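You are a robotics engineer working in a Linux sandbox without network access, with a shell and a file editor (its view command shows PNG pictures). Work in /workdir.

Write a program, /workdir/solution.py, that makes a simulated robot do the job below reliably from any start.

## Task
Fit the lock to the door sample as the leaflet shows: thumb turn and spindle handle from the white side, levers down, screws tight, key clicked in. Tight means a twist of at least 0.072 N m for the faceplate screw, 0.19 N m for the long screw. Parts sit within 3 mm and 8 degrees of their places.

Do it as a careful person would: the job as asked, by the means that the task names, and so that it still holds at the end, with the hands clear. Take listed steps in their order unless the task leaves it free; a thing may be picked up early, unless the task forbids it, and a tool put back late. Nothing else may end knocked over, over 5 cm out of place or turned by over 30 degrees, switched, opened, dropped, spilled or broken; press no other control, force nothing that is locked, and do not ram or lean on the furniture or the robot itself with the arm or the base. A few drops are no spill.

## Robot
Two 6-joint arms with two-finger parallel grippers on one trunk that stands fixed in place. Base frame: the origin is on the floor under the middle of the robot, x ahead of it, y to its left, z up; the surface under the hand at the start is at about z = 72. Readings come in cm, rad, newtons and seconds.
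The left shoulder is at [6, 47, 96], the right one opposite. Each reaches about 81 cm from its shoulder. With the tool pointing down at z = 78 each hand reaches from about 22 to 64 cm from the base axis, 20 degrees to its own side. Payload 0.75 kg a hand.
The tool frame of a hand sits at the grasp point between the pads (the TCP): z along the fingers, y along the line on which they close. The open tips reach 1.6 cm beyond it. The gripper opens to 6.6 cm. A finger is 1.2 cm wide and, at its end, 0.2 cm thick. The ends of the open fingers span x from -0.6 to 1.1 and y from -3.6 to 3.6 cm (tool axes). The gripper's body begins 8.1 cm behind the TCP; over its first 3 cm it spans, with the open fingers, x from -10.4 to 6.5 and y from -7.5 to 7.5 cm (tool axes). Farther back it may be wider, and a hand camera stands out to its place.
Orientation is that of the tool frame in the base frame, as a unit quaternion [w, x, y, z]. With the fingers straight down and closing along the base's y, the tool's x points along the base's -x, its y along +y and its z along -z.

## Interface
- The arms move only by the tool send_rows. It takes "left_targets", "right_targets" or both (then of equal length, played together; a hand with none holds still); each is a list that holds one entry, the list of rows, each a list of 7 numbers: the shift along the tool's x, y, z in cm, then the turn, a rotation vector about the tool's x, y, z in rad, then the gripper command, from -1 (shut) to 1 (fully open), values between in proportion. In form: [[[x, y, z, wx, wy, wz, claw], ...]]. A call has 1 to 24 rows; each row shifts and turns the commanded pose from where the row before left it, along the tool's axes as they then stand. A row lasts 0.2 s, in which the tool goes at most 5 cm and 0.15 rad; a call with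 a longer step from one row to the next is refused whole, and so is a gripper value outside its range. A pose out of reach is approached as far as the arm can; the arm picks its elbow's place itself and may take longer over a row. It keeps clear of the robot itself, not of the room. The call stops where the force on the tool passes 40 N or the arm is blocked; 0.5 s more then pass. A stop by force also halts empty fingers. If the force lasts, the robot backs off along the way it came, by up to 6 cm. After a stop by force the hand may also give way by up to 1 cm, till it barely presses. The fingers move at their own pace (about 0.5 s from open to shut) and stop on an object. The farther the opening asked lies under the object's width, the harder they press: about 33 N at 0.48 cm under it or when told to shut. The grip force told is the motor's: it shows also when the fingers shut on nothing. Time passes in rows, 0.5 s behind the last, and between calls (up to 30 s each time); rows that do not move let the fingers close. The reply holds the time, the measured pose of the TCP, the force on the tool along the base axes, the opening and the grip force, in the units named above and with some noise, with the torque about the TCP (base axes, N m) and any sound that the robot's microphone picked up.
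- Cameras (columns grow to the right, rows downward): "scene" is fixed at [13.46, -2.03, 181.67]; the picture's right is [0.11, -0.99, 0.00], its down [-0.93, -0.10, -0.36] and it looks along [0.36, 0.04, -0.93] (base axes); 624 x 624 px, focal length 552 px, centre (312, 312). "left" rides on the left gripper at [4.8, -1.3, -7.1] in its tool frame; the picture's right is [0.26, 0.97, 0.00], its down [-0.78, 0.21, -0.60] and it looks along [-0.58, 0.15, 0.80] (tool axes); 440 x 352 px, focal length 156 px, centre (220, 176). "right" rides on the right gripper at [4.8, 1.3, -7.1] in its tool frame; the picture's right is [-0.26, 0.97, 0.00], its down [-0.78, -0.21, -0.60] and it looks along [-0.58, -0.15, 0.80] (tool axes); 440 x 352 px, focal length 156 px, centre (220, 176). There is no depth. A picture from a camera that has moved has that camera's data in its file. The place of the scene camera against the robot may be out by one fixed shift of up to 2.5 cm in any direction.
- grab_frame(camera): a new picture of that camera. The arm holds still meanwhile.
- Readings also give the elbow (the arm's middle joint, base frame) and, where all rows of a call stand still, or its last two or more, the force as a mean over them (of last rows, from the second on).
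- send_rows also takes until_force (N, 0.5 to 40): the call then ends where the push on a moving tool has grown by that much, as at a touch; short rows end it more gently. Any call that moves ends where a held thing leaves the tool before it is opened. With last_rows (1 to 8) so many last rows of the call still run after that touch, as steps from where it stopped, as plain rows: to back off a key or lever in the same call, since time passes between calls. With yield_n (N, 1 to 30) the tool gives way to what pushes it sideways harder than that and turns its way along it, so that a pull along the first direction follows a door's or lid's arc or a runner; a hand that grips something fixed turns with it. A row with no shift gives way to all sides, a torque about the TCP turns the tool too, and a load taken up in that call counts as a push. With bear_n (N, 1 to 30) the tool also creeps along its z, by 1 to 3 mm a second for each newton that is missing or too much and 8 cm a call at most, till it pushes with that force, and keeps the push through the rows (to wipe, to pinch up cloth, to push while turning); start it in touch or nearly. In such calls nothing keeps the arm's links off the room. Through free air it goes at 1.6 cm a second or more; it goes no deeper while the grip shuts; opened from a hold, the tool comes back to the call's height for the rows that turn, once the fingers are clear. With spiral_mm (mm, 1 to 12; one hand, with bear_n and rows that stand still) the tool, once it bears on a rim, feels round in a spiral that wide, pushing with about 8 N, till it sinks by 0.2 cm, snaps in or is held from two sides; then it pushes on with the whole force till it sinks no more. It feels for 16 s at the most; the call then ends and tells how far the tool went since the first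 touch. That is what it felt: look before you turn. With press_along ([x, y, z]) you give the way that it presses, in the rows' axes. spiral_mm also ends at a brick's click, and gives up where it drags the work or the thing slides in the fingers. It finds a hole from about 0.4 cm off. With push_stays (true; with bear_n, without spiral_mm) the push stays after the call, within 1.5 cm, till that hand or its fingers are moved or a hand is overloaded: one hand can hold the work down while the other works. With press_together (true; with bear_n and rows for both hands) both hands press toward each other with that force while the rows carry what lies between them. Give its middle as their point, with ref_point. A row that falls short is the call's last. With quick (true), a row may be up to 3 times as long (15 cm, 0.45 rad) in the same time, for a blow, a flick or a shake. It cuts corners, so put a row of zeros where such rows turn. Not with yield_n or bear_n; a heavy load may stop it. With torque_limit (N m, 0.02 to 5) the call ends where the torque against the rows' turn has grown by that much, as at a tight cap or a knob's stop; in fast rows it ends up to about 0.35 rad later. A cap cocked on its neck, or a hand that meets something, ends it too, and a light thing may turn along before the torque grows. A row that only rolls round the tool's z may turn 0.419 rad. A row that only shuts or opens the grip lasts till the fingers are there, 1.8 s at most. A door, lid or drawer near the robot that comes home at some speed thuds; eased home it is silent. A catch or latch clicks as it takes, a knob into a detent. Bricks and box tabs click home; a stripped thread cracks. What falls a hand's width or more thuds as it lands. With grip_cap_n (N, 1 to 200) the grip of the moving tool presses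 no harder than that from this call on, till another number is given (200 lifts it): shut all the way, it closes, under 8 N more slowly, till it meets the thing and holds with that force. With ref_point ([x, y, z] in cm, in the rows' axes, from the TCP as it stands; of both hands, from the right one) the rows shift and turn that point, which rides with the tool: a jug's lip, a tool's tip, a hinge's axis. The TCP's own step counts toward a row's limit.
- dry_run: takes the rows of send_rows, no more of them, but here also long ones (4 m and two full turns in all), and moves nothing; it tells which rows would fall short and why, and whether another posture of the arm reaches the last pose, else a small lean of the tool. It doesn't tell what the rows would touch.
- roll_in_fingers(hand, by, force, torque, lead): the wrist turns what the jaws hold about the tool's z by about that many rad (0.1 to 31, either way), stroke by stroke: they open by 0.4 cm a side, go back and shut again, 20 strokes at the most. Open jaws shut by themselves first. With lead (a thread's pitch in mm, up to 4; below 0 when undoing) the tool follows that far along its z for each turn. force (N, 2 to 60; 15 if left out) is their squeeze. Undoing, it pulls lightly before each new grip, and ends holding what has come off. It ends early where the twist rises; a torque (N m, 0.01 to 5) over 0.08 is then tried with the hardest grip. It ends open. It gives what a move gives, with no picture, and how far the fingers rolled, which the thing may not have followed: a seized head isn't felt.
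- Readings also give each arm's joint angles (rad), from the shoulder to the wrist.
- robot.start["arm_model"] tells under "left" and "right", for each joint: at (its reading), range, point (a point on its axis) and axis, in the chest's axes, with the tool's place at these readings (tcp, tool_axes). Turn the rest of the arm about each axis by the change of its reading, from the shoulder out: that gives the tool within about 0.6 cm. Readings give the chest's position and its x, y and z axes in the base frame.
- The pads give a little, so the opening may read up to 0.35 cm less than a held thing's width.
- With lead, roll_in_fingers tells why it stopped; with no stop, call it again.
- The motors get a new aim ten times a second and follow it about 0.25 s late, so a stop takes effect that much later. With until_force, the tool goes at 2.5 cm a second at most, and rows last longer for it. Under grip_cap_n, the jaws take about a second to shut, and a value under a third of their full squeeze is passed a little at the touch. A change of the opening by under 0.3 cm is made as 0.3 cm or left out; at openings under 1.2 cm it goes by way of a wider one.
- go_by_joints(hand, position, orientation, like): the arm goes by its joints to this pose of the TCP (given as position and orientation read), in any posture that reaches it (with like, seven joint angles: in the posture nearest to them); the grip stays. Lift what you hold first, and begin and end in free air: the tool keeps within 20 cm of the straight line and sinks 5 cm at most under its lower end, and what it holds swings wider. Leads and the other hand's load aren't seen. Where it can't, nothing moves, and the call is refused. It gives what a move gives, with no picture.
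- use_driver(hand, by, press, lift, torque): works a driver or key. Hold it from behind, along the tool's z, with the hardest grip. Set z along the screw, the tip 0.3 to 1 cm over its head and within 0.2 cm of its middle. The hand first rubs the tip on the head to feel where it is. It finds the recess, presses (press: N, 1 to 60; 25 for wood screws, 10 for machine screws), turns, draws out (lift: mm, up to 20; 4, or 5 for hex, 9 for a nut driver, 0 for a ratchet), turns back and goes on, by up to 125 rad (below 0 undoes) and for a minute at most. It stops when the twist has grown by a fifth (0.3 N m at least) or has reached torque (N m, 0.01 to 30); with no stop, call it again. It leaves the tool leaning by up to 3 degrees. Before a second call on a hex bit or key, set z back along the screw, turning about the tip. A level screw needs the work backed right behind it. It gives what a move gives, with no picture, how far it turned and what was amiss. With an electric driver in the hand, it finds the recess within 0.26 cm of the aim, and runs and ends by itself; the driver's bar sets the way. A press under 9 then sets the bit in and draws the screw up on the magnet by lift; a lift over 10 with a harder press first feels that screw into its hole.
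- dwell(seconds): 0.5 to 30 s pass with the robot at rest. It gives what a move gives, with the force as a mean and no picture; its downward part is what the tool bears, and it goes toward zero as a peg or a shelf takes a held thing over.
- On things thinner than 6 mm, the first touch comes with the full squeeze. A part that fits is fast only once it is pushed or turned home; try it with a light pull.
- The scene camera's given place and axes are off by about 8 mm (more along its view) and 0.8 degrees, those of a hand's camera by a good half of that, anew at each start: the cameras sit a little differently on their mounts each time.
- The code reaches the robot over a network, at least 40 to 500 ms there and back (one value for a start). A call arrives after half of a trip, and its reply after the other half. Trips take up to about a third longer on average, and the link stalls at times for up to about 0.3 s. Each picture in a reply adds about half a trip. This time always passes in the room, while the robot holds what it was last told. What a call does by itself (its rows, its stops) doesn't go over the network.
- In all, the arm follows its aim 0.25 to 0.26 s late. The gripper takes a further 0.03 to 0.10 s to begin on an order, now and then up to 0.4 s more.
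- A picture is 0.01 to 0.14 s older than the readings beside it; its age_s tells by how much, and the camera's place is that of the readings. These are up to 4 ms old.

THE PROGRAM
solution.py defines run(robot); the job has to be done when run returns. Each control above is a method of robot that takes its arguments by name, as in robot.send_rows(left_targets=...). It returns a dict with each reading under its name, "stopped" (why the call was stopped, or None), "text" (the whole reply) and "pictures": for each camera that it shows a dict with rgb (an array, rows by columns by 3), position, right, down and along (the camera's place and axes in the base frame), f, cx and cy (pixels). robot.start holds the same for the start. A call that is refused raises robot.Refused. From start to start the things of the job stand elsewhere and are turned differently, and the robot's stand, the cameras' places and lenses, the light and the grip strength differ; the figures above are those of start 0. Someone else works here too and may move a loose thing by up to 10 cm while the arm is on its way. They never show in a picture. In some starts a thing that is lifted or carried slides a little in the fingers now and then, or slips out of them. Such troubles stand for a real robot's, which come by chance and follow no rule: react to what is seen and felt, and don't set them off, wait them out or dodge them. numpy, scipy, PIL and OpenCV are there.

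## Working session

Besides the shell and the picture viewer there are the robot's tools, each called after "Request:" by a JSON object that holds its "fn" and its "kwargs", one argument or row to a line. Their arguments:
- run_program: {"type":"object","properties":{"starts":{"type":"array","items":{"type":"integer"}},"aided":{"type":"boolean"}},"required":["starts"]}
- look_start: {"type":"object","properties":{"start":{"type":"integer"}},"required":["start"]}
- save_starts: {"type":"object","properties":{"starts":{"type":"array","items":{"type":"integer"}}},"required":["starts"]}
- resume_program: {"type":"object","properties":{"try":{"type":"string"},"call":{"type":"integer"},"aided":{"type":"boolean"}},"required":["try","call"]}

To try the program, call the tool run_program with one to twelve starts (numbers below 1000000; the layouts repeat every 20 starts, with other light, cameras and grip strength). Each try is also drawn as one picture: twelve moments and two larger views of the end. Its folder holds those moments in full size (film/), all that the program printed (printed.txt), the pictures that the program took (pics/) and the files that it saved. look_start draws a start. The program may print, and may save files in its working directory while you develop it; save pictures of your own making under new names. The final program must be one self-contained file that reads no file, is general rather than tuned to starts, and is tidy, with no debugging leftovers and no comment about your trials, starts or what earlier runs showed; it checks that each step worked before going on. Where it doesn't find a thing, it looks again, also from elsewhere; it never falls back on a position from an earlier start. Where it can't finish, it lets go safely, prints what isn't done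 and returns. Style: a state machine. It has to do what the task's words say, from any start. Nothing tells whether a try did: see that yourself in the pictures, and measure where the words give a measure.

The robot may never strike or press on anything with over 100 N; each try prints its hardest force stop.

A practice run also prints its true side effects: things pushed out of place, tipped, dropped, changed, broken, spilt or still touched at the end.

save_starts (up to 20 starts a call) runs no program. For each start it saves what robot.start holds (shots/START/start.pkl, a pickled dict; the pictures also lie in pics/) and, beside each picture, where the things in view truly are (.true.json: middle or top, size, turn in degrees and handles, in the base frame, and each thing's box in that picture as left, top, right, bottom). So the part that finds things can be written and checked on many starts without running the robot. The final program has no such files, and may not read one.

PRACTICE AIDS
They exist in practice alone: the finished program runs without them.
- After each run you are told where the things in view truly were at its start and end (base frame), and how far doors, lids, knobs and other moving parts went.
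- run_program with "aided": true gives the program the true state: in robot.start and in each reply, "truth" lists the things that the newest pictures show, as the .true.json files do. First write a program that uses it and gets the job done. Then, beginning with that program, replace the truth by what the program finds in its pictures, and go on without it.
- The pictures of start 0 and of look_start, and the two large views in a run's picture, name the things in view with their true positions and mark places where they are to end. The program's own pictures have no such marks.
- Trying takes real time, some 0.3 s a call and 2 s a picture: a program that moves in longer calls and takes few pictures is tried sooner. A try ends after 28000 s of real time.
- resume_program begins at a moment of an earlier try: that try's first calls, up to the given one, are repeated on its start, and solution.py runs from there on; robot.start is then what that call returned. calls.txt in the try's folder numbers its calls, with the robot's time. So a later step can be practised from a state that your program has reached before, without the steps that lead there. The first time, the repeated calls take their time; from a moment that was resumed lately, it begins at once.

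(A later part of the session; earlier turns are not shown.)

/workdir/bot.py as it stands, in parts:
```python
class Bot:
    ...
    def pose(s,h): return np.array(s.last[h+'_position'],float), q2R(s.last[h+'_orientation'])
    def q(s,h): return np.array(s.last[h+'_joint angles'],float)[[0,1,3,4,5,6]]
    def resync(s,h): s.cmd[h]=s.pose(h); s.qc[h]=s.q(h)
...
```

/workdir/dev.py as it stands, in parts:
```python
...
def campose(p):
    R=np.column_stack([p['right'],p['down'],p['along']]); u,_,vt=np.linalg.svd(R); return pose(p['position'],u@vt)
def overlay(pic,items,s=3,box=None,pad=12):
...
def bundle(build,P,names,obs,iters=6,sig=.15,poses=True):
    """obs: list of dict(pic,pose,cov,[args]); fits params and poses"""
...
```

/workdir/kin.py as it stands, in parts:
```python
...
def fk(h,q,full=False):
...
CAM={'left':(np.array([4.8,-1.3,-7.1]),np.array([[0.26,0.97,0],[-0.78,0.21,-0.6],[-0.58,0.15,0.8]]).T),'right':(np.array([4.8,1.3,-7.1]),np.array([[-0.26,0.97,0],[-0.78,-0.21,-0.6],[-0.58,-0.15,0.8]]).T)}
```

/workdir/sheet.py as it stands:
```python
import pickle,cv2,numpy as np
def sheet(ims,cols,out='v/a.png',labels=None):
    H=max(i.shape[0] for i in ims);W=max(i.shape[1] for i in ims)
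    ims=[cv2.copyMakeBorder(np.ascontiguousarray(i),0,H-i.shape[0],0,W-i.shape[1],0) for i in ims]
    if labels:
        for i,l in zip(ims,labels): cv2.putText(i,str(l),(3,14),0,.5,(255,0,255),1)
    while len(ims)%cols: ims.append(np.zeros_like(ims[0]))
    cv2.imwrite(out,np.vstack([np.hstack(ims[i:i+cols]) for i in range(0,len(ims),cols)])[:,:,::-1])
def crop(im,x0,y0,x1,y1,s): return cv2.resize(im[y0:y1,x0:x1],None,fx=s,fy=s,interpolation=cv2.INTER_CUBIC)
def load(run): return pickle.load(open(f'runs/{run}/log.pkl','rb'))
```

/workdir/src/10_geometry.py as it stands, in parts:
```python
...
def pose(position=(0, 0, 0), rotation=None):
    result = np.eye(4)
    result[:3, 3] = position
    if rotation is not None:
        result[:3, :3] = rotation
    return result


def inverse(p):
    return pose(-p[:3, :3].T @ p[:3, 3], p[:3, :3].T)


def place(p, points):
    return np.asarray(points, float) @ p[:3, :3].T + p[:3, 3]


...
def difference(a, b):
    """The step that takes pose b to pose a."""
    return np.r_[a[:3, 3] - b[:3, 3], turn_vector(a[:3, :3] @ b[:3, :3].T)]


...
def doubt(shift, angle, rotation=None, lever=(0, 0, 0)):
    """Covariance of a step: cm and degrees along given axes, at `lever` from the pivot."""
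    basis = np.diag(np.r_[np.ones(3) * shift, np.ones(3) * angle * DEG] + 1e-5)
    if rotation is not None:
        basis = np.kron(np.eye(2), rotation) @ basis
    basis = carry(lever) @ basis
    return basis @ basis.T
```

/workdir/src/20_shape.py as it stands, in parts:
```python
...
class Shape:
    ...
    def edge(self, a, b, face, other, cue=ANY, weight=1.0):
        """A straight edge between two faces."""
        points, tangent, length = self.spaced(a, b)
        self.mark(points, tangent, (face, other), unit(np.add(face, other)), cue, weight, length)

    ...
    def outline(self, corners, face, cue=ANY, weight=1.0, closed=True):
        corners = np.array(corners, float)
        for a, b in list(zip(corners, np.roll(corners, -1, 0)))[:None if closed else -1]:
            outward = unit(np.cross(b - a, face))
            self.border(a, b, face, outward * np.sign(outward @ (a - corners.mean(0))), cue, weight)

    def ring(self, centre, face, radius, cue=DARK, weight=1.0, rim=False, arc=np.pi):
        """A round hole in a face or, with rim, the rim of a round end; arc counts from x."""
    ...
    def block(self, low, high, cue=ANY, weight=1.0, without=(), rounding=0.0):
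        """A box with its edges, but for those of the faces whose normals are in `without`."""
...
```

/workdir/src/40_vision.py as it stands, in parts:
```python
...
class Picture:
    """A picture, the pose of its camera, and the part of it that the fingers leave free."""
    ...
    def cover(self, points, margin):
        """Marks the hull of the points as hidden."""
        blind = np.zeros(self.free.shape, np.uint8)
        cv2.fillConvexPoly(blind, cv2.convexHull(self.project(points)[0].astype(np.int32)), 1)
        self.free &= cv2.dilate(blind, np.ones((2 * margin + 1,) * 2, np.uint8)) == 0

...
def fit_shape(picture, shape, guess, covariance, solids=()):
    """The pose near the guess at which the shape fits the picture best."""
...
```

View /workdir/v/a.png

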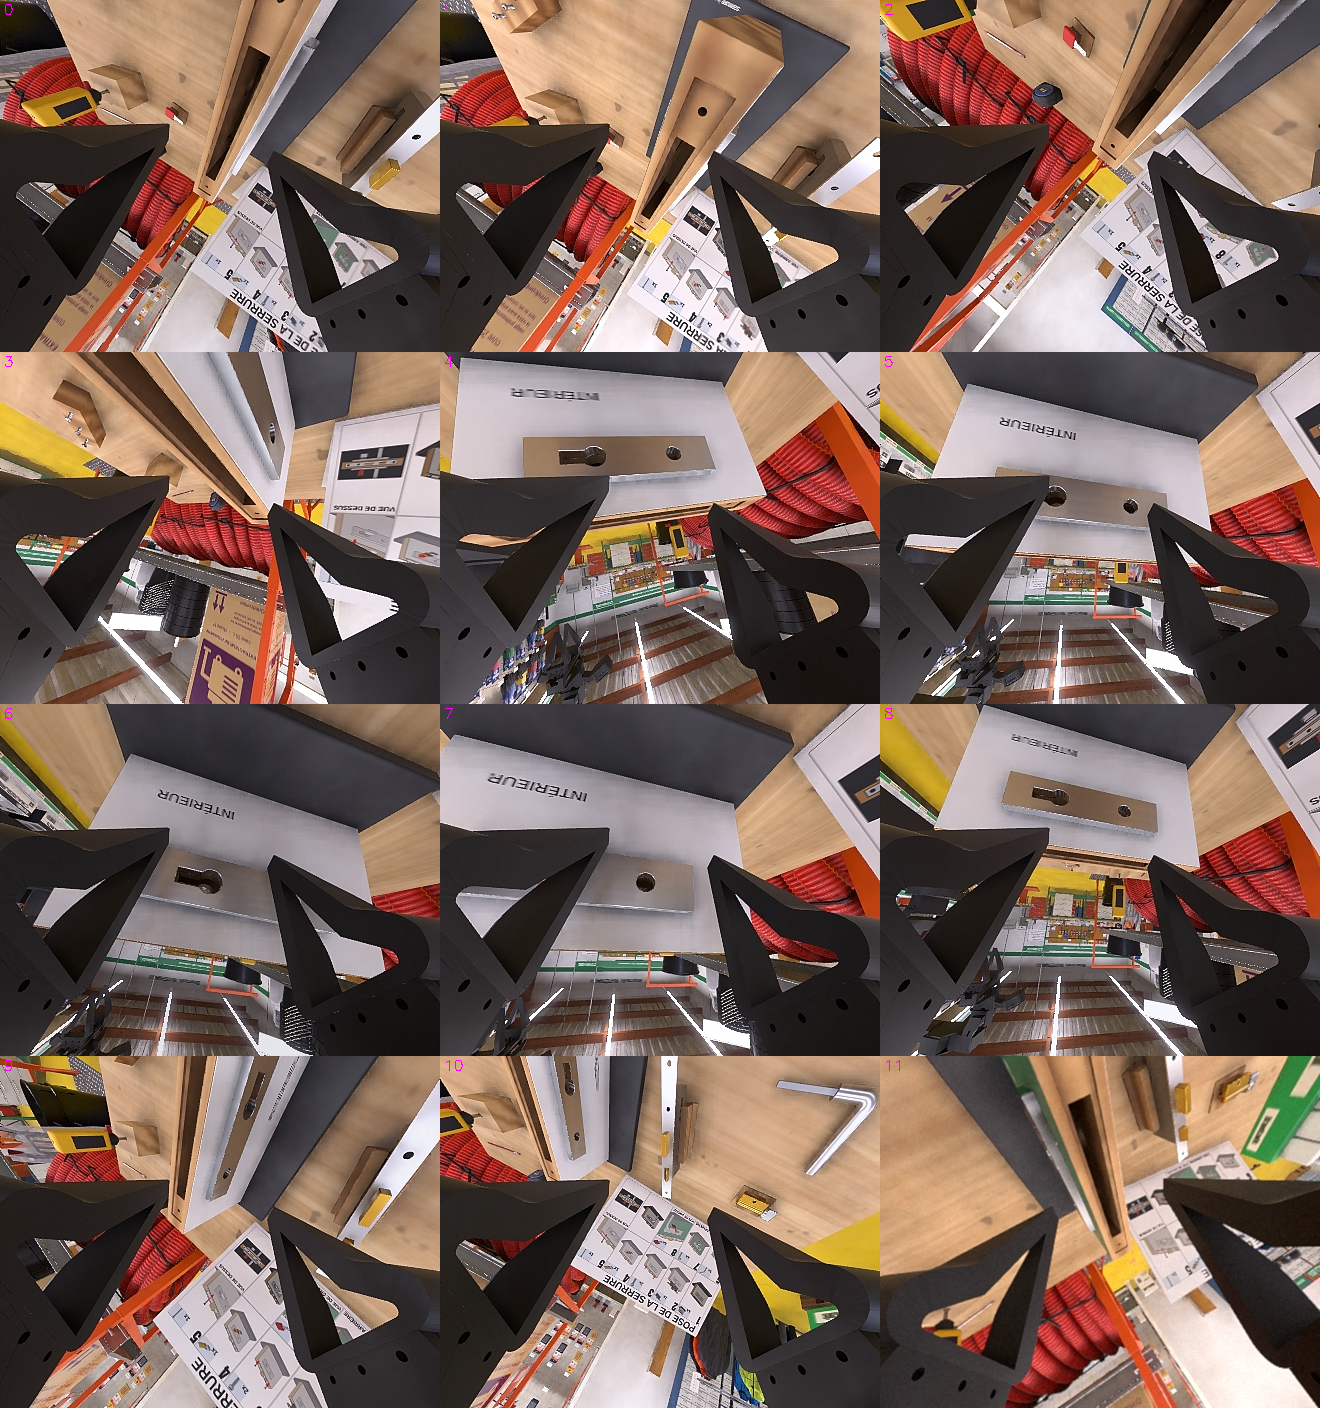

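View /workdir/v/b.png

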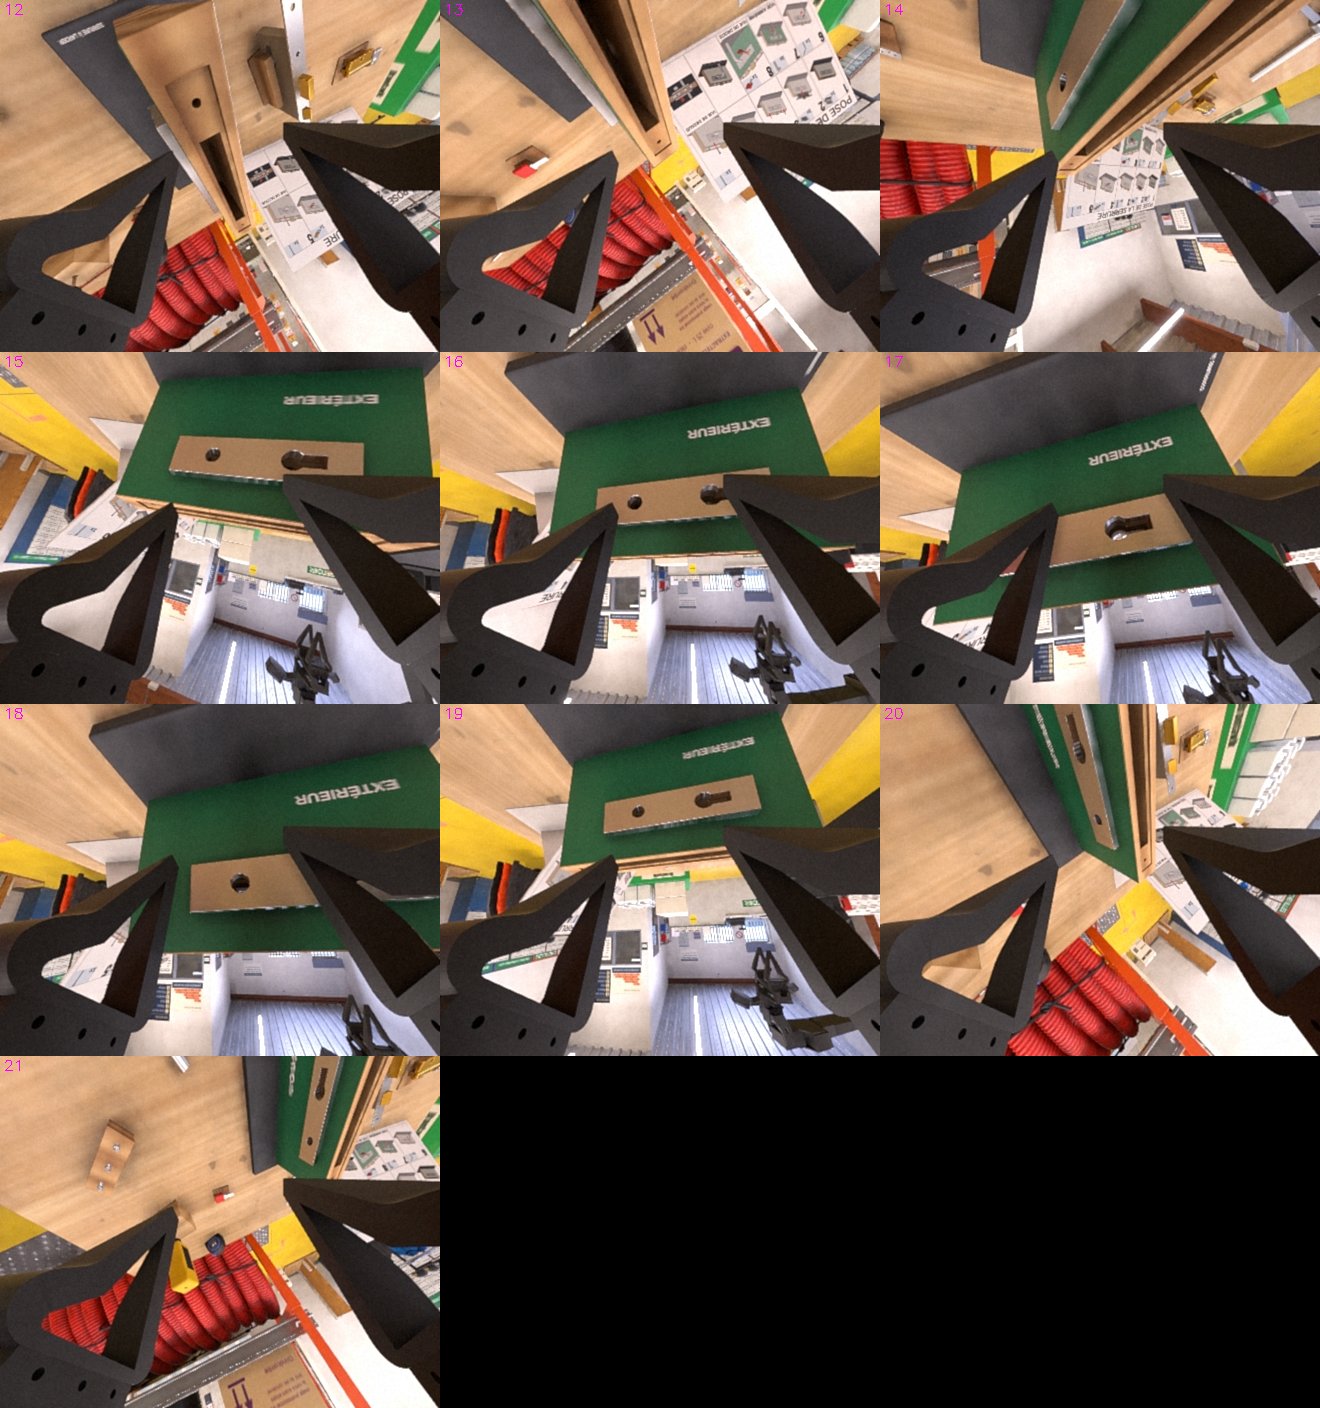

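```bash
cd /workdir && cat > mdl.py <<'EOF'
from dev import *
import kin
PD=dict(bx=14.5,by=8.5,bz=1.5,sx=13,sy=2.0,top=18.5,rx=11.6,ry=1.15,rd=.3,p0=-10.3,p1=10.3,pr=.25,m0=-8.3,m1=8.3,my=.85,q0=-8,q1=8,z0=11,z1=15,py=3,hx=4,hz=13,hr=.65,cx=-3.1,cr=.9,tx=-5.7,tw=.55)
def door(P):
    globals().update(P); s=Shape()
    s.block((-bx,-by,0),(bx,by,bz),DARK,0.5,without=[-Z])
    s.block((-sx,-sy,bz),(sx,sy,top-rd),ANY,without=[Z]); 
    for g in(-1,1):
        s.edge((-sx,g*sy,top),(sx,g*sy,top),Z,g*Y); s.edge((g*sx,-sy,top),(g*sx,sy,top),Z,g*X)
        s.box((-sx,g*ry,top-rd),(sx,g*sy,top)); s.box((g*rx,-sy,top-rd),(g*sx,sy,top))
    s.outline([(-rx,-ry,top),(rx,-ry,top),(rx,ry,top),(-rx,ry,top)],Z,ANY,.5)
    f=top-rd
    s.outline([(m0,-my,f),(m1,-my,f),(m1,my,f),(m0,my,f)],Z,DARK)
    for x in(p0,p1): s.ring((x,0,f),Z,pr,DARK,2)
    for g in(-1,1):
        s.box((q0,g*sy,z0),(q1,g*py,z1))
        s.outline([(q0,g*py,z0),(q1,g*py,z0),(q1,g*py,z1),(q0,g*py,z1)],g*Y,ANY)
        s.ring((hx,g*py,hz),g*Y,hr,DARK,2)
        s.ring((cx,g*py,hz),g*Y,cr,DARK,2,arc=2.4)
        s.outline([(cx-.7,g*py,hz-tw),(tx,g*py,hz-tw),(tx,g*py,hz+tw),(cx-.7,g*py,hz+tw)],g*Y,DARK,2,closed=False)
    return s
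def toolpose(p):
    h=p['cam']; q=np.array(p['last'][h+'_joint angles'])[[0,1,3,4,5,6]]
    return pose(*kin.fk(h,q)),q
def roughmask(pic,h,w=6.6):
    cp,cR=kin.CAM[h]; u,_,vt=np.linalg.svd(cR); T=pic.camera@inverse(pose(cp,u@vt))
    for g in(-1,1):
        y=g*w/2
        pts=[(.8,y,1.6),(-.6,y,1.6),(.8,y+g*.3,1.6),(2.9,y,-5),(2.9,y+g*2.3,-5),(-1.5,y,-6),(2.5,y,-6.5),(2.5,y+g*2.3,-6.5),(-3,y,-7),(-3,y+g*2.3,-7)]
        pic.cover(place(T,pts),3)
EOF
cat > t2.py <<'EOF'
from mdl import *
L=load('005_start0')['pics'][:22]
print(L[0].keys())
sh=door(PD); ims=[]; obs=[]
for i,p in enumerate(L):
    pic=Picture(p,campose(p)); roughmask(pic,p['cam'])
    G=pose((52,0,72)); cov=doubt(.6,3,lever=G[:3,3]-pic.eye)
    t=time.time(); F=fit_shape(pic,sh,G,cov)
    d=difference(G@inverse(F.pose)@pic.camera,pic.camera)
    print(i,round(F.support,2),round(F.extent),d[:3],d[3:]/DEG,round(time.time()-t,2))
    ims.append(overlay(pic,[(sh,F.pose)],1,(0,0,440,352)))
sheet(ims[:12],3,'v/a.png',range(12)); sheet(ims[12:],3,'v/b.png',range(12,22))
EOF
python3 t2.py
```

```text
dict_keys(['position', 'right', 'down', 'along', 'f', 'cx', 'cy', 'age_s', 'rgb', 'cam', 'tag', 'truth', 'last', 'qc'])
0 0.7 352 [-0.018  0.28   0.655] [-0.634  0.125  1.218] 0.32
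1 0.64 414 [-0.344  0.048  0.249] [-0.283 -1.191  1.462] 0.37
2 0.73 321 [0.006 0.18  0.528] [-1.156 -0.559  0.883] 0.35
3 0.67 492 [0.7   0.424 1.126] [ 0.388  2.55  -1.81 ] 0.45
4 0.65 558 [-0.088  0.008 -0.066] [0.194 0.358 0.941] 0.36
5 0.66 387 [ 0.303  0.67  -0.22 ] [-0.609  1.651  0.051] 0.44
6 0.72 369 [ 0.23  -0.316 -0.181] [1.551 0.837 0.798] 0.42
7 0.66 312 [ 0.416  0.208 -0.149] [0.106 1.717 0.248] 0.47
8 0.69 477 [ 0.311  0.002 -0.072] [0.953 0.861 1.022] 0.5
9 0.67 500 [0.228 1.413 0.632] [-0.898  0.707  0.747] 0.46
10 0.69 346 [ 0.389  0.44  -0.36 ] [-0.154 -0.195  1.571] 0.53
11 0.69 346 [-0.203 -0.894 -0.454] [-1.531 -0.122  0.55 ] 0.42
12 0.57 405 [ 0.239 -0.946 -0.236] [-1.328  0.44   0.511] 0.53
13 0.65 280 [ 0.357 -0.996 -0.2  ] [-1.339  0.607  0.157] 0.43
14 0.65 526 [ 1.705 -0.973  0.559] [-2.263  2.012  3.189] 0.45
15 0.68 537 [ 0.942  0.097 -0.246] [-0.517 -0.177  0.802] 0.5
16 0.63 392 [ 1.336  0.333 -0.358] [-0.844  0.596  1.426] 0.5
17 0.69 371 [ 1.192  0.415 -0.388] [-1.348  0.362  1.176] 0.44
18 0.64 305 [ 1.467  0.43  -0.307] [-1.504  0.742  1.397] 0.47
19 0.68 482 [ 1.26   0.368 -0.492] [-0.834  0.456  1.231] 0.53
20 0.6 496 [-0.401 -1.322 -0.061] [-1.018  0.661  1.555] 0.53
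21 0.71 354 [ 0.759 -1.158 -0.842] [-0.78   0.571  0.571] 0.46
```

View /workdir/v/a.png

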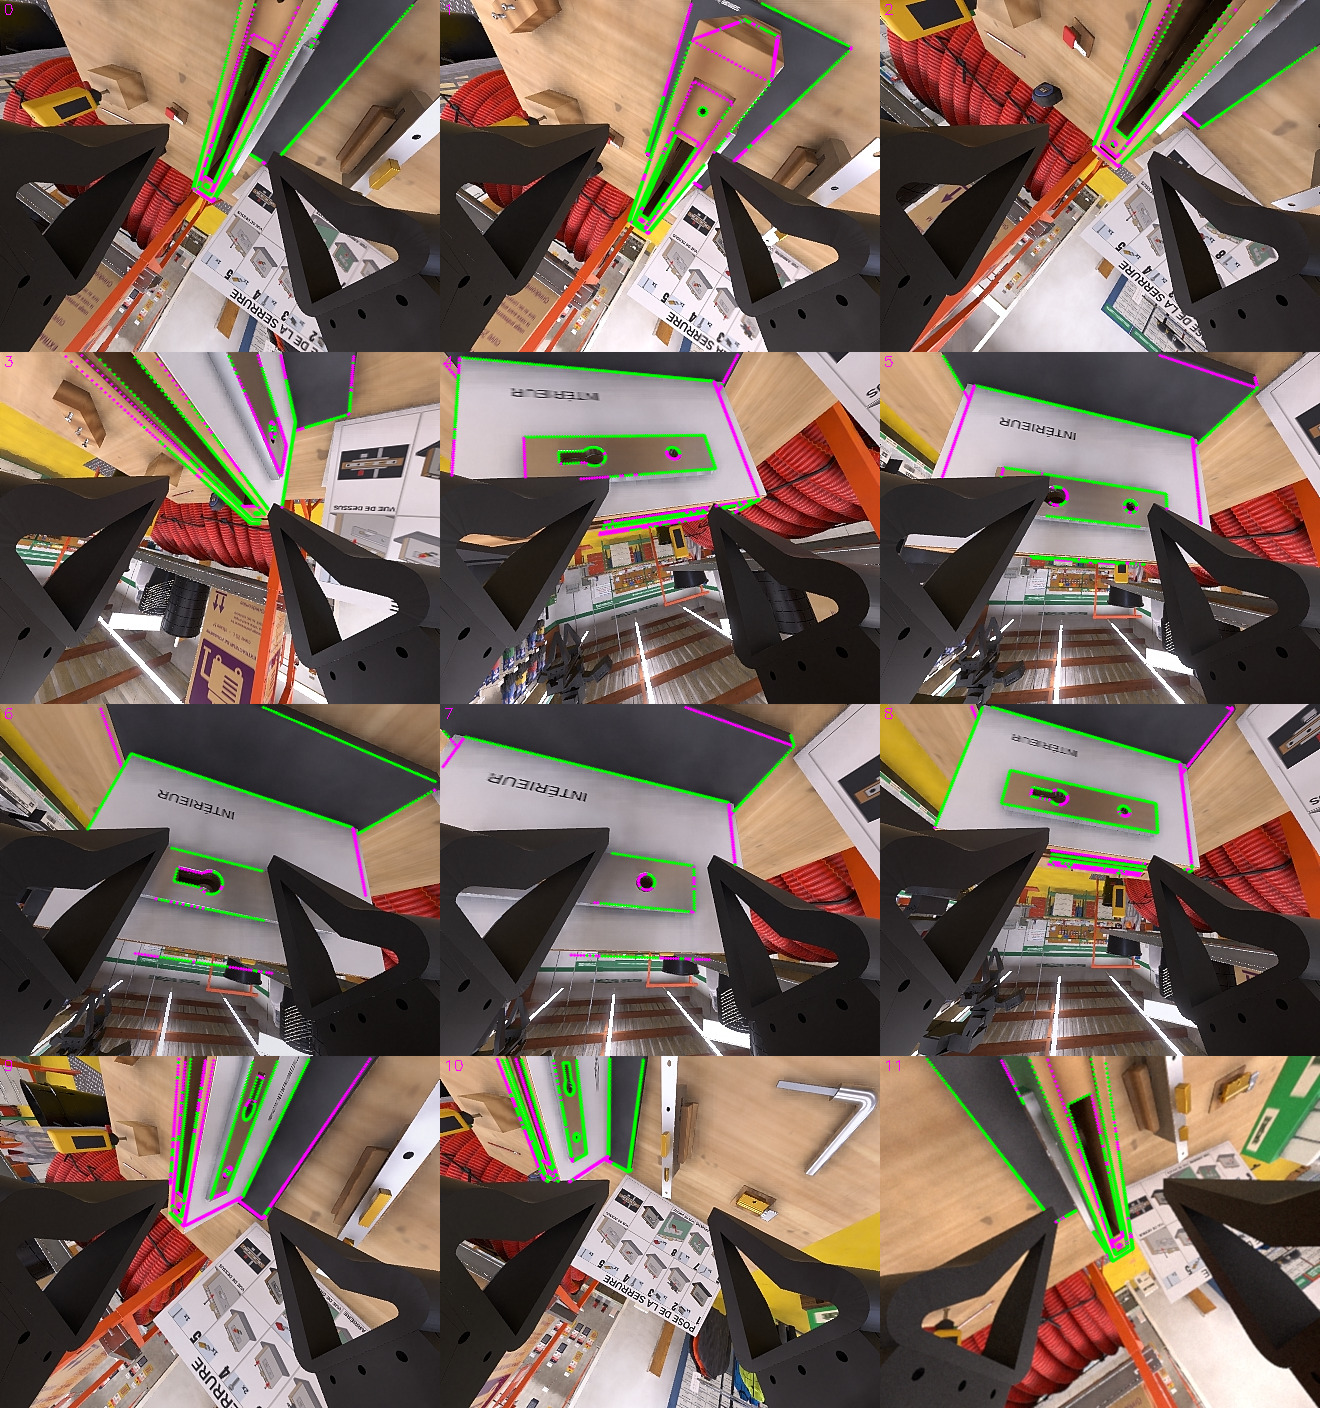

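```bash
cd /workdir && cat > t3.py <<'EOF'
from mdl import *
import pprint
pprint.pprint(load('008_start0')['pics'][-1]['T'],width=200,compact=True,sort_dicts=False)
L=[(p,(52,0,72)) for p in load('005_start0')['pics'][:22]]
for r in('008_start0','008_start11','008_start18'):
    Q=load(r)['pics']; c=Q[-1]['T']['door sample']['centre']
    L+=[(p,(c[0],c[1],72)) for p in Q if p['tag']=='door sample']
sh=door(PD); obs=[]
for i,(p,c) in enumerate(L):
    pic=Picture(p,campose(p)); roughmask(pic,p['cam'])
    G=pose(c); cov=doubt(.6,3,lever=G[:3,3]-pic.eye)
    F=fit_shape(pic,sh,G,cov); pic.maps={}
    obs.append(dict(pic=pic,pose=F.pose,guess=G,cov=cov))
names=[k for k in PD if k not in('bx',)]
P=PD
for k in range(3): P=bundle(door,P,names,obs)
pickle.dump((P,[o['pose'] for o in obs]),open('v/door.pkl','wb'))
sh=door(P)
ims=[overlay(o['pic'],[(sh,o['pose'])],1,(0,0,440,352)) for o in obs]
sheet(ims[:12],3,'v/a.png',range(12)); sheet(ims[22:34],3,'v/b.png',range(22,34))
EOF
python3 t3.py
```

```text
{'mortise lock': {'name': 'mortise lock', 'centre': [51.9, 18.2, 77.5], 'size': [2.2, 23.0, 9.5], 'yaw': -72.0, 'tilt': 0, 'foot_top_z': [72.8, 82.3]},
 'lock cylinder': {'name': 'lock cylinder', 'centre': [58.0, 41.4, 74.5], 'size': [2.5, 4.0, 9.0], 'yaw': -154.0, 'tilt': 90, 'foot_top_z': [73.2, 75.8]},
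 'spindle handle': {'name': 'spindle handle', 'centre': [43.4, 37.2, 72.9], 'size': [11.8, 1.9, 13.2], 'yaw': 12.0, 'tilt': 90, 'foot_top_z': [72.0, 73.9]},
 'socket handle': {'name': 'socket handle', 'centre': [35.9, -19.5, 72.9], 'size': [11.8, 1.9, 5.6], 'yaw': 26.0, 'tilt': 90, 'foot_top_z': [72.0, 73.9]},
 'door key': {'name': 'door key', 'centre': [68.2, -18.5, 74.4], 'size': [0.8, 2.5, 5.5], 'yaw': -86.0, 'tilt': 90, 'foot_top_z': [74.0, 74.8]},
 'door sample': {'name': 'door sample', 'centre': [52.0, 0.0, 81.2], 'size': [17.0, 29.0, 18.5], 'yaw': -90.0, 'tilt': 0, 'foot_top_z': [72.0, 90.5]},
 'lock holder': {'name': 'lock holder', 'centre': [51.9, 18.2, 74.0], 'size': [6.0, 10.0, 4.0], 'yaw': -72.0, 'tilt': 0, 'foot_top_z': [72.0, 76.0]},
 'screw stand': {'name': 'screw stand', 'centre': [49.0, -37.5, 74.2], 'size': [12.0, 4.0, 4.5], 'yaw': -57.0, 'tilt': 0, 'foot_top_z': [72.0, 76.5]},
 'electric cross screwdriver': {'name': 'electric cross screwdriver', 'centre': [68.3, -35.5, 87.9], 'size': [4.2, 4.2, 13.4], 'yaw': -77.0, 'tilt': 0, 'foot_top_z': [81.2, 94.6]},
 'cylinder rest': {'name': 'cylinder rest', 'centre': [58.5, 40.4, 73.0], 'size': [8.0, 6.0, 2.0], 'yaw': -87.0, 'tilt': 0, 'foot_top_z': [72.0, 74.0]},
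 'way bar (green end pushed in: it drives in; red: o': {'name': 'way bar (green end pushed in: it drives in; red: o',
                                                        'centre': [67.8, -35.6, 82.8],
                                                        'moves': 'slides',
                                                        'axis': [-0.97, -0.23, -0.01],
                                                        'now': 0.5,
                                                        'shut_open': [-0.5, 0.5]},
 'leaflet': {'name': 'leaflet', 'centre': [80.3, 26.9, 85.3], 'size': [42.0, 19.3, 26.5], 'yaw': -96.0, 'tilt': 0, 'foot_top_z': [72.0, 98.5]},
 'tool block': {'name': 'tool block', 'centre': [68.4, -35.5, 75.5], 'size': [10.5, 7.0, 7.0], 'yaw': -77.0, 'tilt': 0, 'foot_top_z': [72.0, 79.0]},
 'key rest': {'name': 'key rest', 'centre': [68.3, -18.7, 73.0], 'size': [5.0, 4.0, 2.0], 'yaw': -98.0, 'tilt': 0, 'foot_top_z': [72.0, 74.0]},
 'tape measure': {'name': 'tape measure', 'centre': [87.0, -27.0, 75.3], 'size': [7.2, 3.2, 6.7], 'yaw': -70.0, 'tilt': 1, 'foot_top_z': [72.0, 78.7]},
 'faceplate screw': {'name': 'faceplate screw', 'centre': [49.0, -37.5, 76.8], 'size': [0.9, 0.9, 2.4], 'yaw': -57.0, 'tilt': 0, 'foot_top_z': [75.6, 78.0]},
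 'pencil': {'name': 'pencil', 'centre': [85.0, -46.0, 72.4], 'size': [17.2, 0.8, 0.8], 'yaw': -80.0, 'tilt': 0, 'foot_top_z': [72.0, 72.8]},
 'long screw': {'name': 'long screw', 'centre': [51.1, -40.8, 75.4], 'size': [0.9, 0.9, 5.8], 'yaw': -57.0, 'tilt': 0, 'foot_top_z': [72.5, 78.3]},
 'electric cross screwdriver shaft': {'name': 'electric cross screwdriver shaft',
                                      'centre': [68.3, -35.5, 77.5],
                                      'moves': 'turns',
                                      'axis': [-0.01, 0.0, 1.0],
                                      'pivot': [68.4, -35.5, 72.6],
                                      'now': -0.0,
                                      'shut_open': [0.0, 360.0]}}
by=8.523(0.013) bz=1.620(0.058) sx=13.152(0.017) sy=1.971(0.004) top=18.528(0.057) rx=11.442(0.023) ry=1.199(0.003) rd=0.299(0.004) p0=-10.169(0.021) p1=10.167(0.025) pr=0.254(0.006) m0=-7.961(0.051) m1=7.716(0.024) my=0.800(0.002) q0=-8.367(0.020) q1=7.860(0.030) z0=10.914(0.058) z1=15.024(0.057) py=2.676(0.013) hx=3.784(0.023) hz=12.998(0.057) hr=0.719(0.007) cx=-3.324(0.020) cr=0.937(0.007) tx=-5.926(0.019) tw=0.600(0.006)
support [0.84 0.75 0.87 0.84 0.71 0.68 0.71 0.72 0.73 0.85 0.57 0.83 0.64 0.83 0.83 0.74 0.72 0.7  0.7  0.76 0.73 0.63 0.74 0.83 0.72 0.77 0.79 0.85 0.79 0.78 0.7  0.81 0.78
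 0.84]
by=8.593(0.012) bz=1.480(0.058) sx=13.523(0.013) sy=1.975(0.003) top=18.528(0.057) rx=11.561(0.020) ry=1.204(0.003) rd=0.297(0.005) p0=-10.269(0.019) p1=10.110(0.020) pr=0.254(0.006) m0=-7.802(0.017) m1=7.627(0.021) my=0.803(0.002) q0=-8.634(0.018) q1=7.710(0.023) z0=10.927(0.057) z1=15.062(0.057) py=2.727(0.012) hx=3.617(0.018) hz=13.026(0.057) hr=0.722(0.007) cx=-3.547(0.017) cr=0.945(0.007) tx=-6.168(0.016) tw=0.602(0.007)
support [0.89 0.8  0.9  0.85 0.8  0.67 0.71 0.77 0.78 0.88 0.57 0.85 0.69 0.86 0.83 0.83 0.8  0.79 0.76 0.82 0.8  0.63 0.82 0.86 0.78 0.82 0.83 0.88 0.84 0.83 0.75 0.84 0.8
 0.85]
by=8.580(0.011) bz=1.478(0.058) sx=13.559(0.013) sy=1.970(0.003) top=18.512(0.057) rx=11.596(0.018) ry=1.200(0.003) rd=0.298(0.005) p0=-10.214(0.016) p1=10.098(0.020) pr=0.252(0.005) m0=-7.769(0.016) m1=7.614(0.019) my=0.801(0.002) q0=-8.645(0.018) q1=7.722(0.022) z0=10.934(0.057) z1=15.063(0.057) py=2.733(0.011) hx=3.627(0.017) hz=13.036(0.057) hr=0.722(0.007) cx=-3.544(0.016) cr=0.949(0.007) tx=-6.170(0.016) tw=0.604(0.006)
support [0.89 0.83 0.9  0.85 0.8  0.69 0.8  0.78 0.77 0.88 0.55 0.85 0.69 0.87 0.83 0.83 0.8  0.8  0.77 0.8  0.82 0.63 0.85 0.86 0.83 0.82 0.86 0.88 0.85 0.83 0.77 0.83 0.81
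 0.85]
```

```bash
cd /workdir && cat > t4.py <<'EOF'
from mdl import *
L=load('005_start0')['pics'][:22]
P,poses=pickle.load(open('v/door.pkl','rb')); sh=door(P)
ims=[]
for i in(1,4,10,12,15,21):
    p=L[i]; pic=Picture(p,campose(p)); roughmask(pic,p['cam']); print(p['f'],p['cx'],p['cy'])
    ims.append(overlay(pic,[(sh,poses[i])],2,(40,0,400,220)))
sheet(ims,2)
EOF
python3 t4.py
```

```text
156.0 220.0 176.0
156.0 220.0 176.0
156.0 220.0 176.0
156.0 220.0 176.0
156.0 220.0 176.0
156.0 220.0 176.0
```

View /workdir/v/a.png

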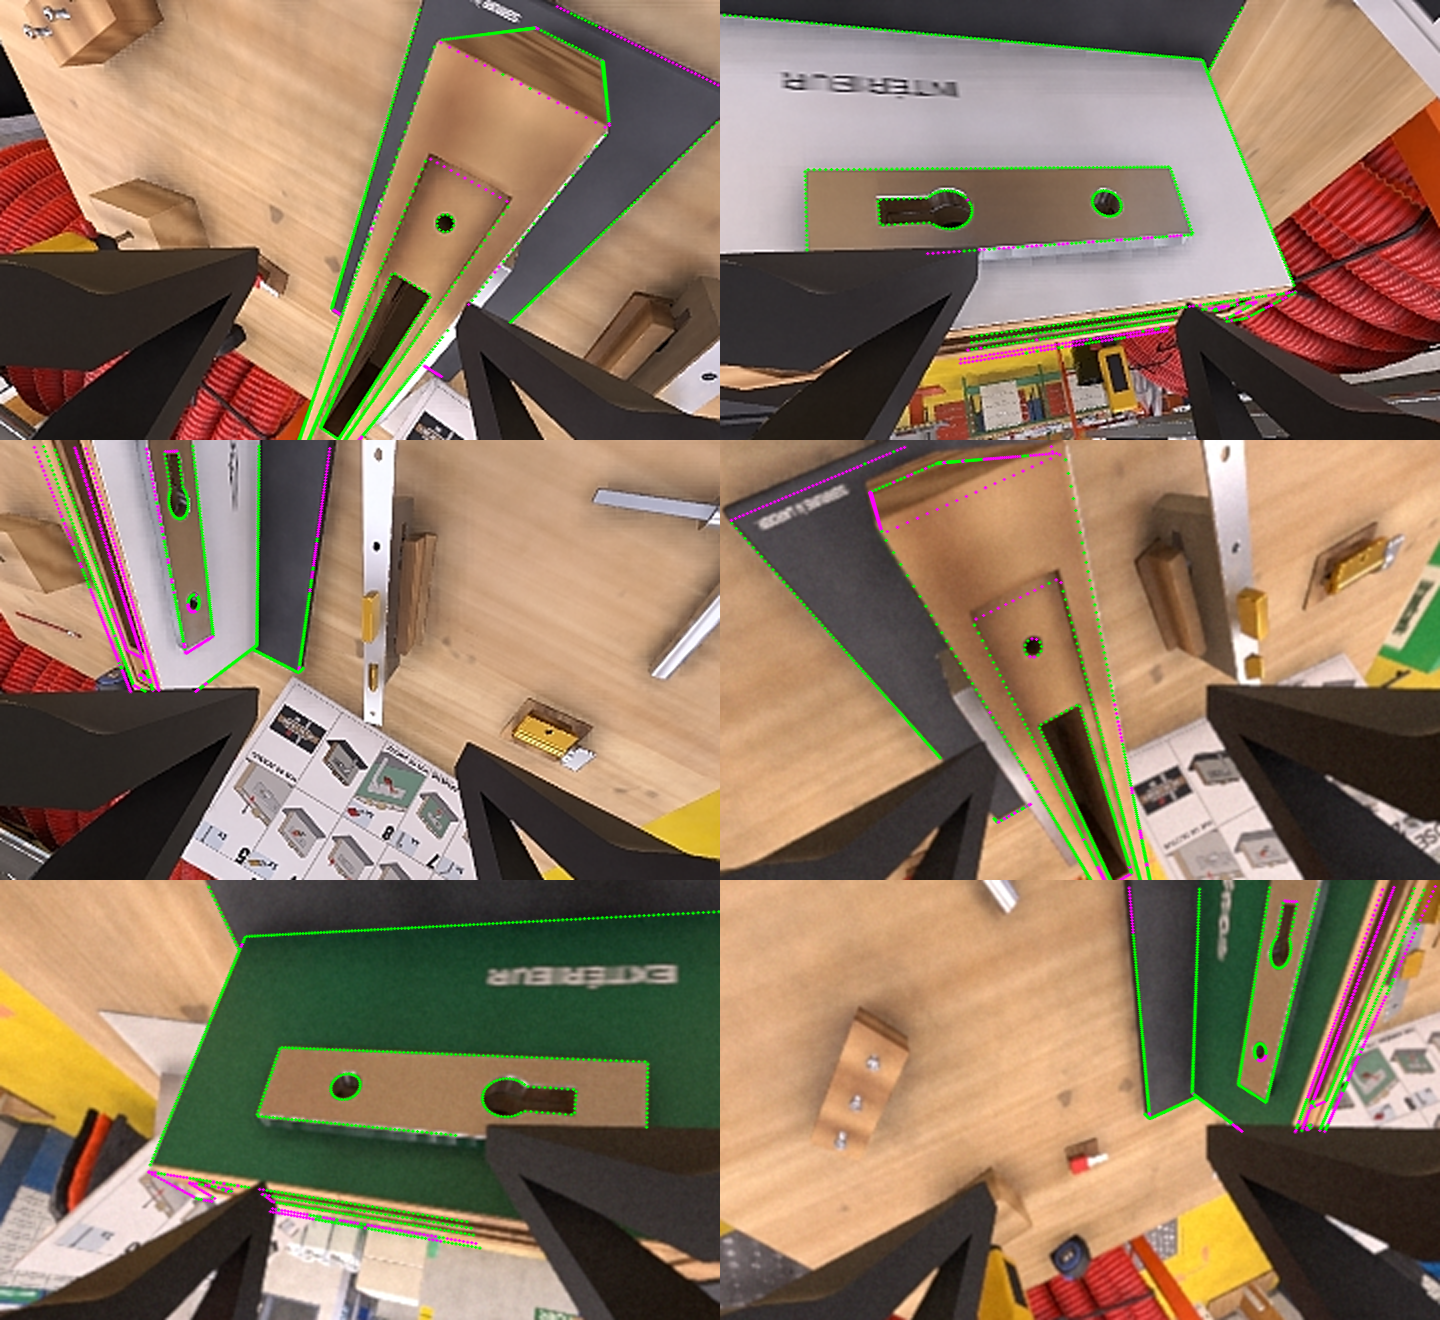

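```bash
cd /workdir && cat > t3.py <<'EOF'
from mdl import *
L=[(p,(52,0,72)) for p in load('005_start0')['pics'][:22]]
for r in('008_start0','008_start11','008_start18'):
    Q=load(r)['pics']; c=Q[-1]['T']['door sample']['centre']
    L+=[(p,(c[0],c[1],72)) for p in Q if p['tag']=='door sample']
P,_=pickle.load(open('v/door.pkl','rb'))
P.update(by=8.5,bz=1.5,sx=13.5,sy=2.0,top=18.5,rx=11.6,ry=1.2,p0=-10.1,p1=10.1,m0=-7.65,m1=7.65,my=.8,q0=-8.5,q1=7.7,z0=11,z1=15,py=2.8,hx=3.65,hz=13,cx=-3.45,tx=-6.05)
for rep in range(2):
  sh=door(P); obs=[]
  for i,(p,c) in enumerate(L):
    pic=Picture(p,campose(p)); roughmask(pic,p['cam'])
    G=pose(c); cov=doubt(.6,3,lever=G[:3,3]-pic.eye)
    F=fit_shape(pic,sh,G,cov); pic.maps={}
    obs.append(dict(pic=pic,pose=F.pose,guess=G,cov=cov))
  names=[k for k in PD if k not in('bx','by','top','bz')]
  for k in range(2): P=bundle(door,P,names,obs)
pickle.dump((P,[o['pose'] for o in obs]),open('v/door.pkl','wb'))
sh=door(P)
sheet([overlay(obs[i]['pic'],[(sh,obs[i]['pose'])],2,(40,0,400,220)) for i in(1,4,10,12,15,21)],2)
EOF
python3 t3.py
```

```text
sx=13.496(0.009) sy=1.955(0.003) rx=11.619(0.012) ry=1.193(0.003) rd=0.297(0.004) p0=-10.114(0.013) p1=10.095(0.017) pr=0.251(0.005) m0=-7.679(0.014) m1=7.634(0.018) my=0.796(0.002) q0=-8.578(0.016) q1=7.704(0.021) z0=10.968(0.015) z1=15.070(0.012) py=2.709(0.011) hx=3.652(0.017) hz=13.066(0.013) hr=0.714(0.007) cx=-3.486(0.015) cr=0.949(0.007) tx=-6.110(0.015) tw=0.604(0.006)
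support [0.9  0.86 0.89 0.84 0.8  0.8  0.83 0.78 0.76 0.89 0.9  0.85 0.79 0.86 0.82 0.82 0.78 0.77 0.76 0.77 0.83 0.81 0.87 0.86 0.8  0.82 0.88 0.88 0.86 0.83 0.79 0.84 0.8
 0.85]
sx=13.498(0.009) sy=1.954(0.003) rx=11.619(0.012) ry=1.194(0.003) rd=0.295(0.004) p0=-10.111(0.013) p1=10.094(0.017) pr=0.251(0.005) m0=-7.678(0.014) m1=7.634(0.018) my=0.796(0.002) q0=-8.581(0.016) q1=7.703(0.021) z0=10.974(0.015) z1=15.081(0.012) py=2.708(0.011) hx=3.652(0.017) hz=13.072(0.013) hr=0.713(0.007) cx=-3.487(0.015) cr=0.950(0.007) tx=-6.114(0.015) tw=0.604(0.006)
support [0.9  0.86 0.89 0.84 0.79 0.8  0.82 0.78 0.75 0.89 0.9  0.85 0.8  0.86 0.82 0.82 0.79 0.78 0.76 0.77 0.83 0.82 0.88 0.86 0.8  0.82 0.89 0.88 0.85 0.84 0.79 0.84 0.8
 0.85]
sx=13.498(0.009) sy=1.954(0.003) rx=11.619(0.012) ry=1.194(0.003) rd=0.295(0.004) p0=-10.110(0.013) p1=10.094(0.017) pr=0.251(0.005) m0=-7.677(0.014) m1=7.634(0.018) my=0.796(0.002) q0=-8.579(0.016) q1=7.700(0.021) z0=10.978(0.015) z1=15.088(0.011) py=2.711(0.011) hx=3.650(0.017) hz=13.076(0.013) hr=0.711(0.007) cx=-3.487(0.015) cr=0.949(0.007) tx=-6.113(0.015) tw=0.604(0.006)
support [0.9  0.86 0.89 0.84 0.79 0.8  0.82 0.78 0.75 0.89 0.9  0.85 0.8  0.86 0.82 0.82 0.79 0.78 0.77 0.77 0.83 0.82 0.88 0.86 0.8  0.82 0.89 0.88 0.85 0.84 0.79 0.84 0.8
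 0.85]
sx=13.498(0.009) sy=1.954(0.003) rx=11.619(0.012) ry=1.194(0.003) rd=0.295(0.004) p0=-10.110(0.013) p1=10.094(0.017) pr=0.251(0.005) m0=-7.677(0.014) m1=7.634(0.018) my=0.796(0.002) q0=-8.579(0.016) q1=7.699(0.021) z0=10.979(0.015) z1=15.091(0.011) py=2.712(0.011) hx=3.649(0.017) hz=13.078(0.013) hr=0.711(0.007) cx=-3.487(0.015) cr=0.949(0.007) tx=-6.113(0.015) tw=0.604(0.006)
support [0.9  0.86 0.89 0.84 0.79 0.8  0.82 0.78 0.74 0.89 0.9  0.85 0.8  0.86 0.83 0.82 0.79 0.78 0.77 0.77 0.83 0.82 0.88 0.86 0.8  0.82 0.89 0.88 0.85 0.84 0.79 0.84 0.8
 0.85]
```

View /workdir/v/a.png

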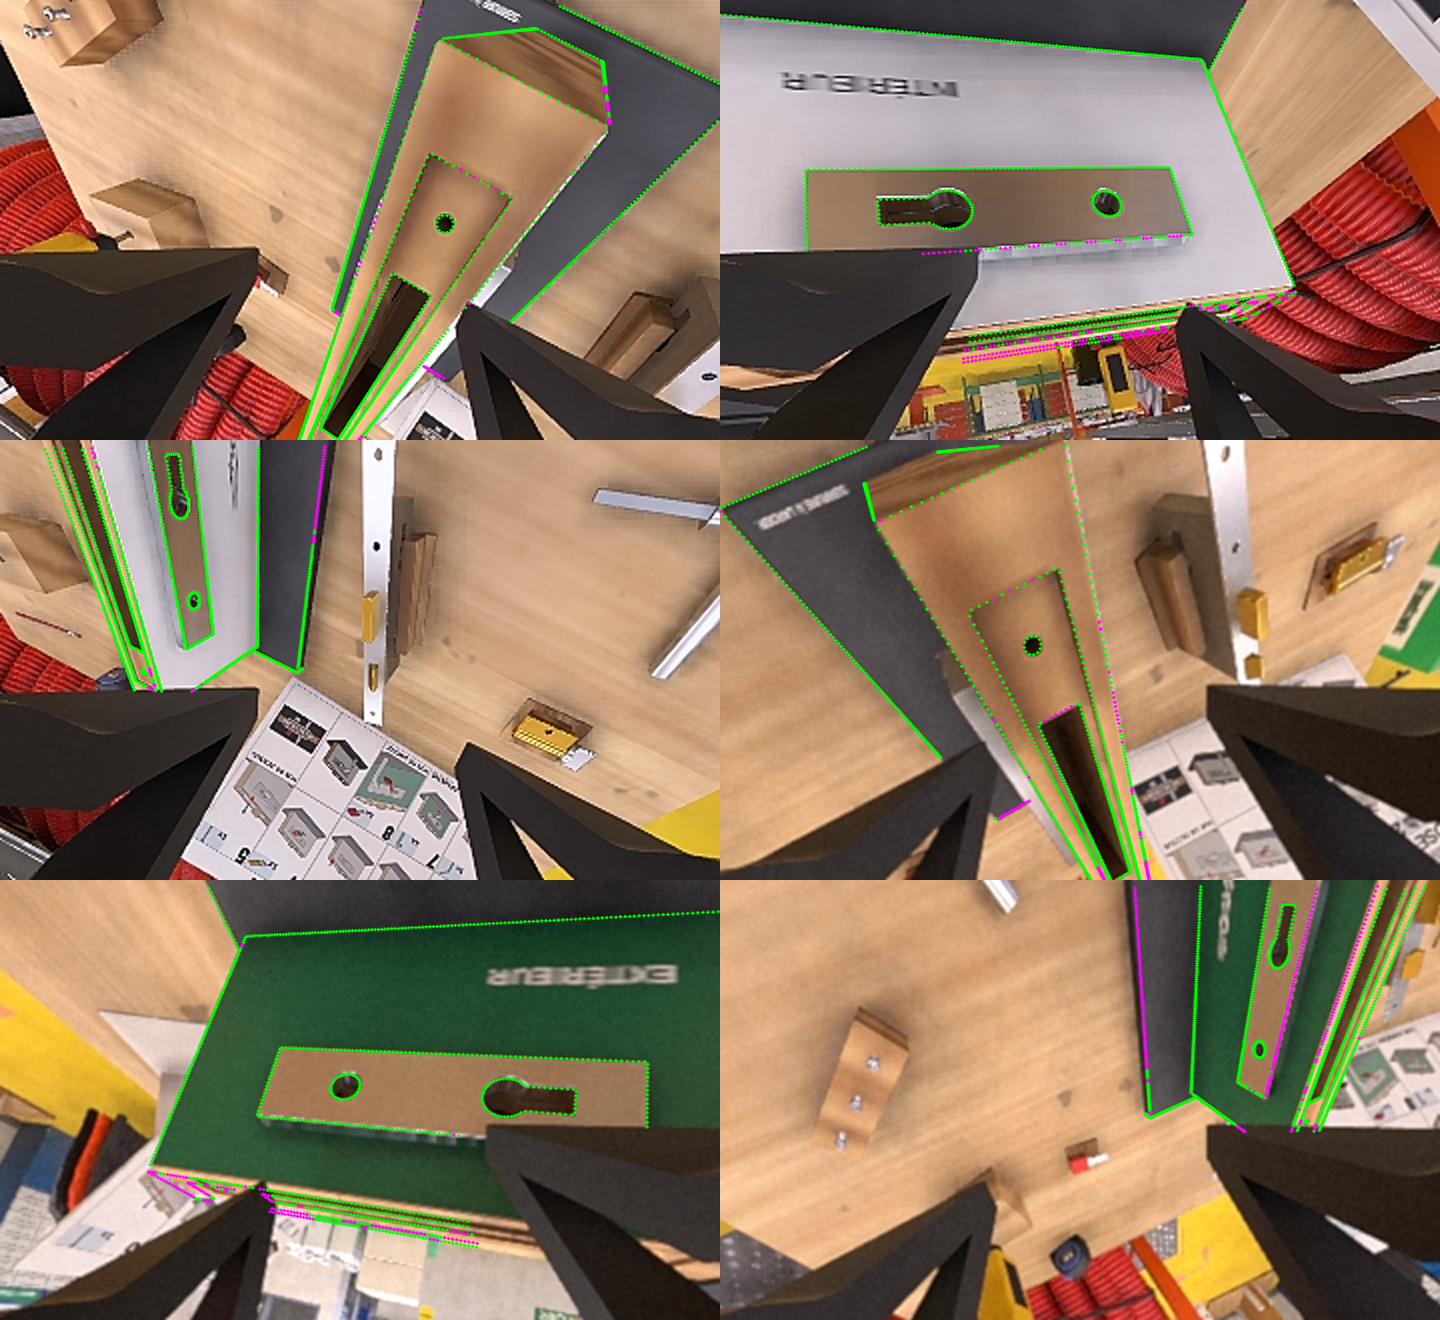

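```bash
cd /workdir && cat > t4.py <<'EOF'
from mdl import *
L=load('005_start0')['pics'][:22]
P,poses=pickle.load(open('v/door.pkl','rb')); sh=door(P)
ims=[]
for i,box in((4,(170,100,340,190)),(15,(100,110,270,200)),(8,(160,100,330,190))):
    p=L[i]; pic=Picture(p,campose(p)); roughmask(pic,p['cam']); print(place(inverse(poses[i]),pic.eye),pic.eye-[52,0,72])
    ims.append(crop(p['rgb'],*box,4.4));ims.append(overlay(pic,[(sh,poses[i])],4.4,box))
sheet(ims,2)
EOF
python3 t4.py
```

```text
[-2.417 14.555 22.914] [-2.14 14.88 22.66]
[ -1.519 -14.696  22.83 ] [ -2.28 -15.07  22.73]
[-1.523 16.441 25.599] [-1.49 16.7  25.32]
```

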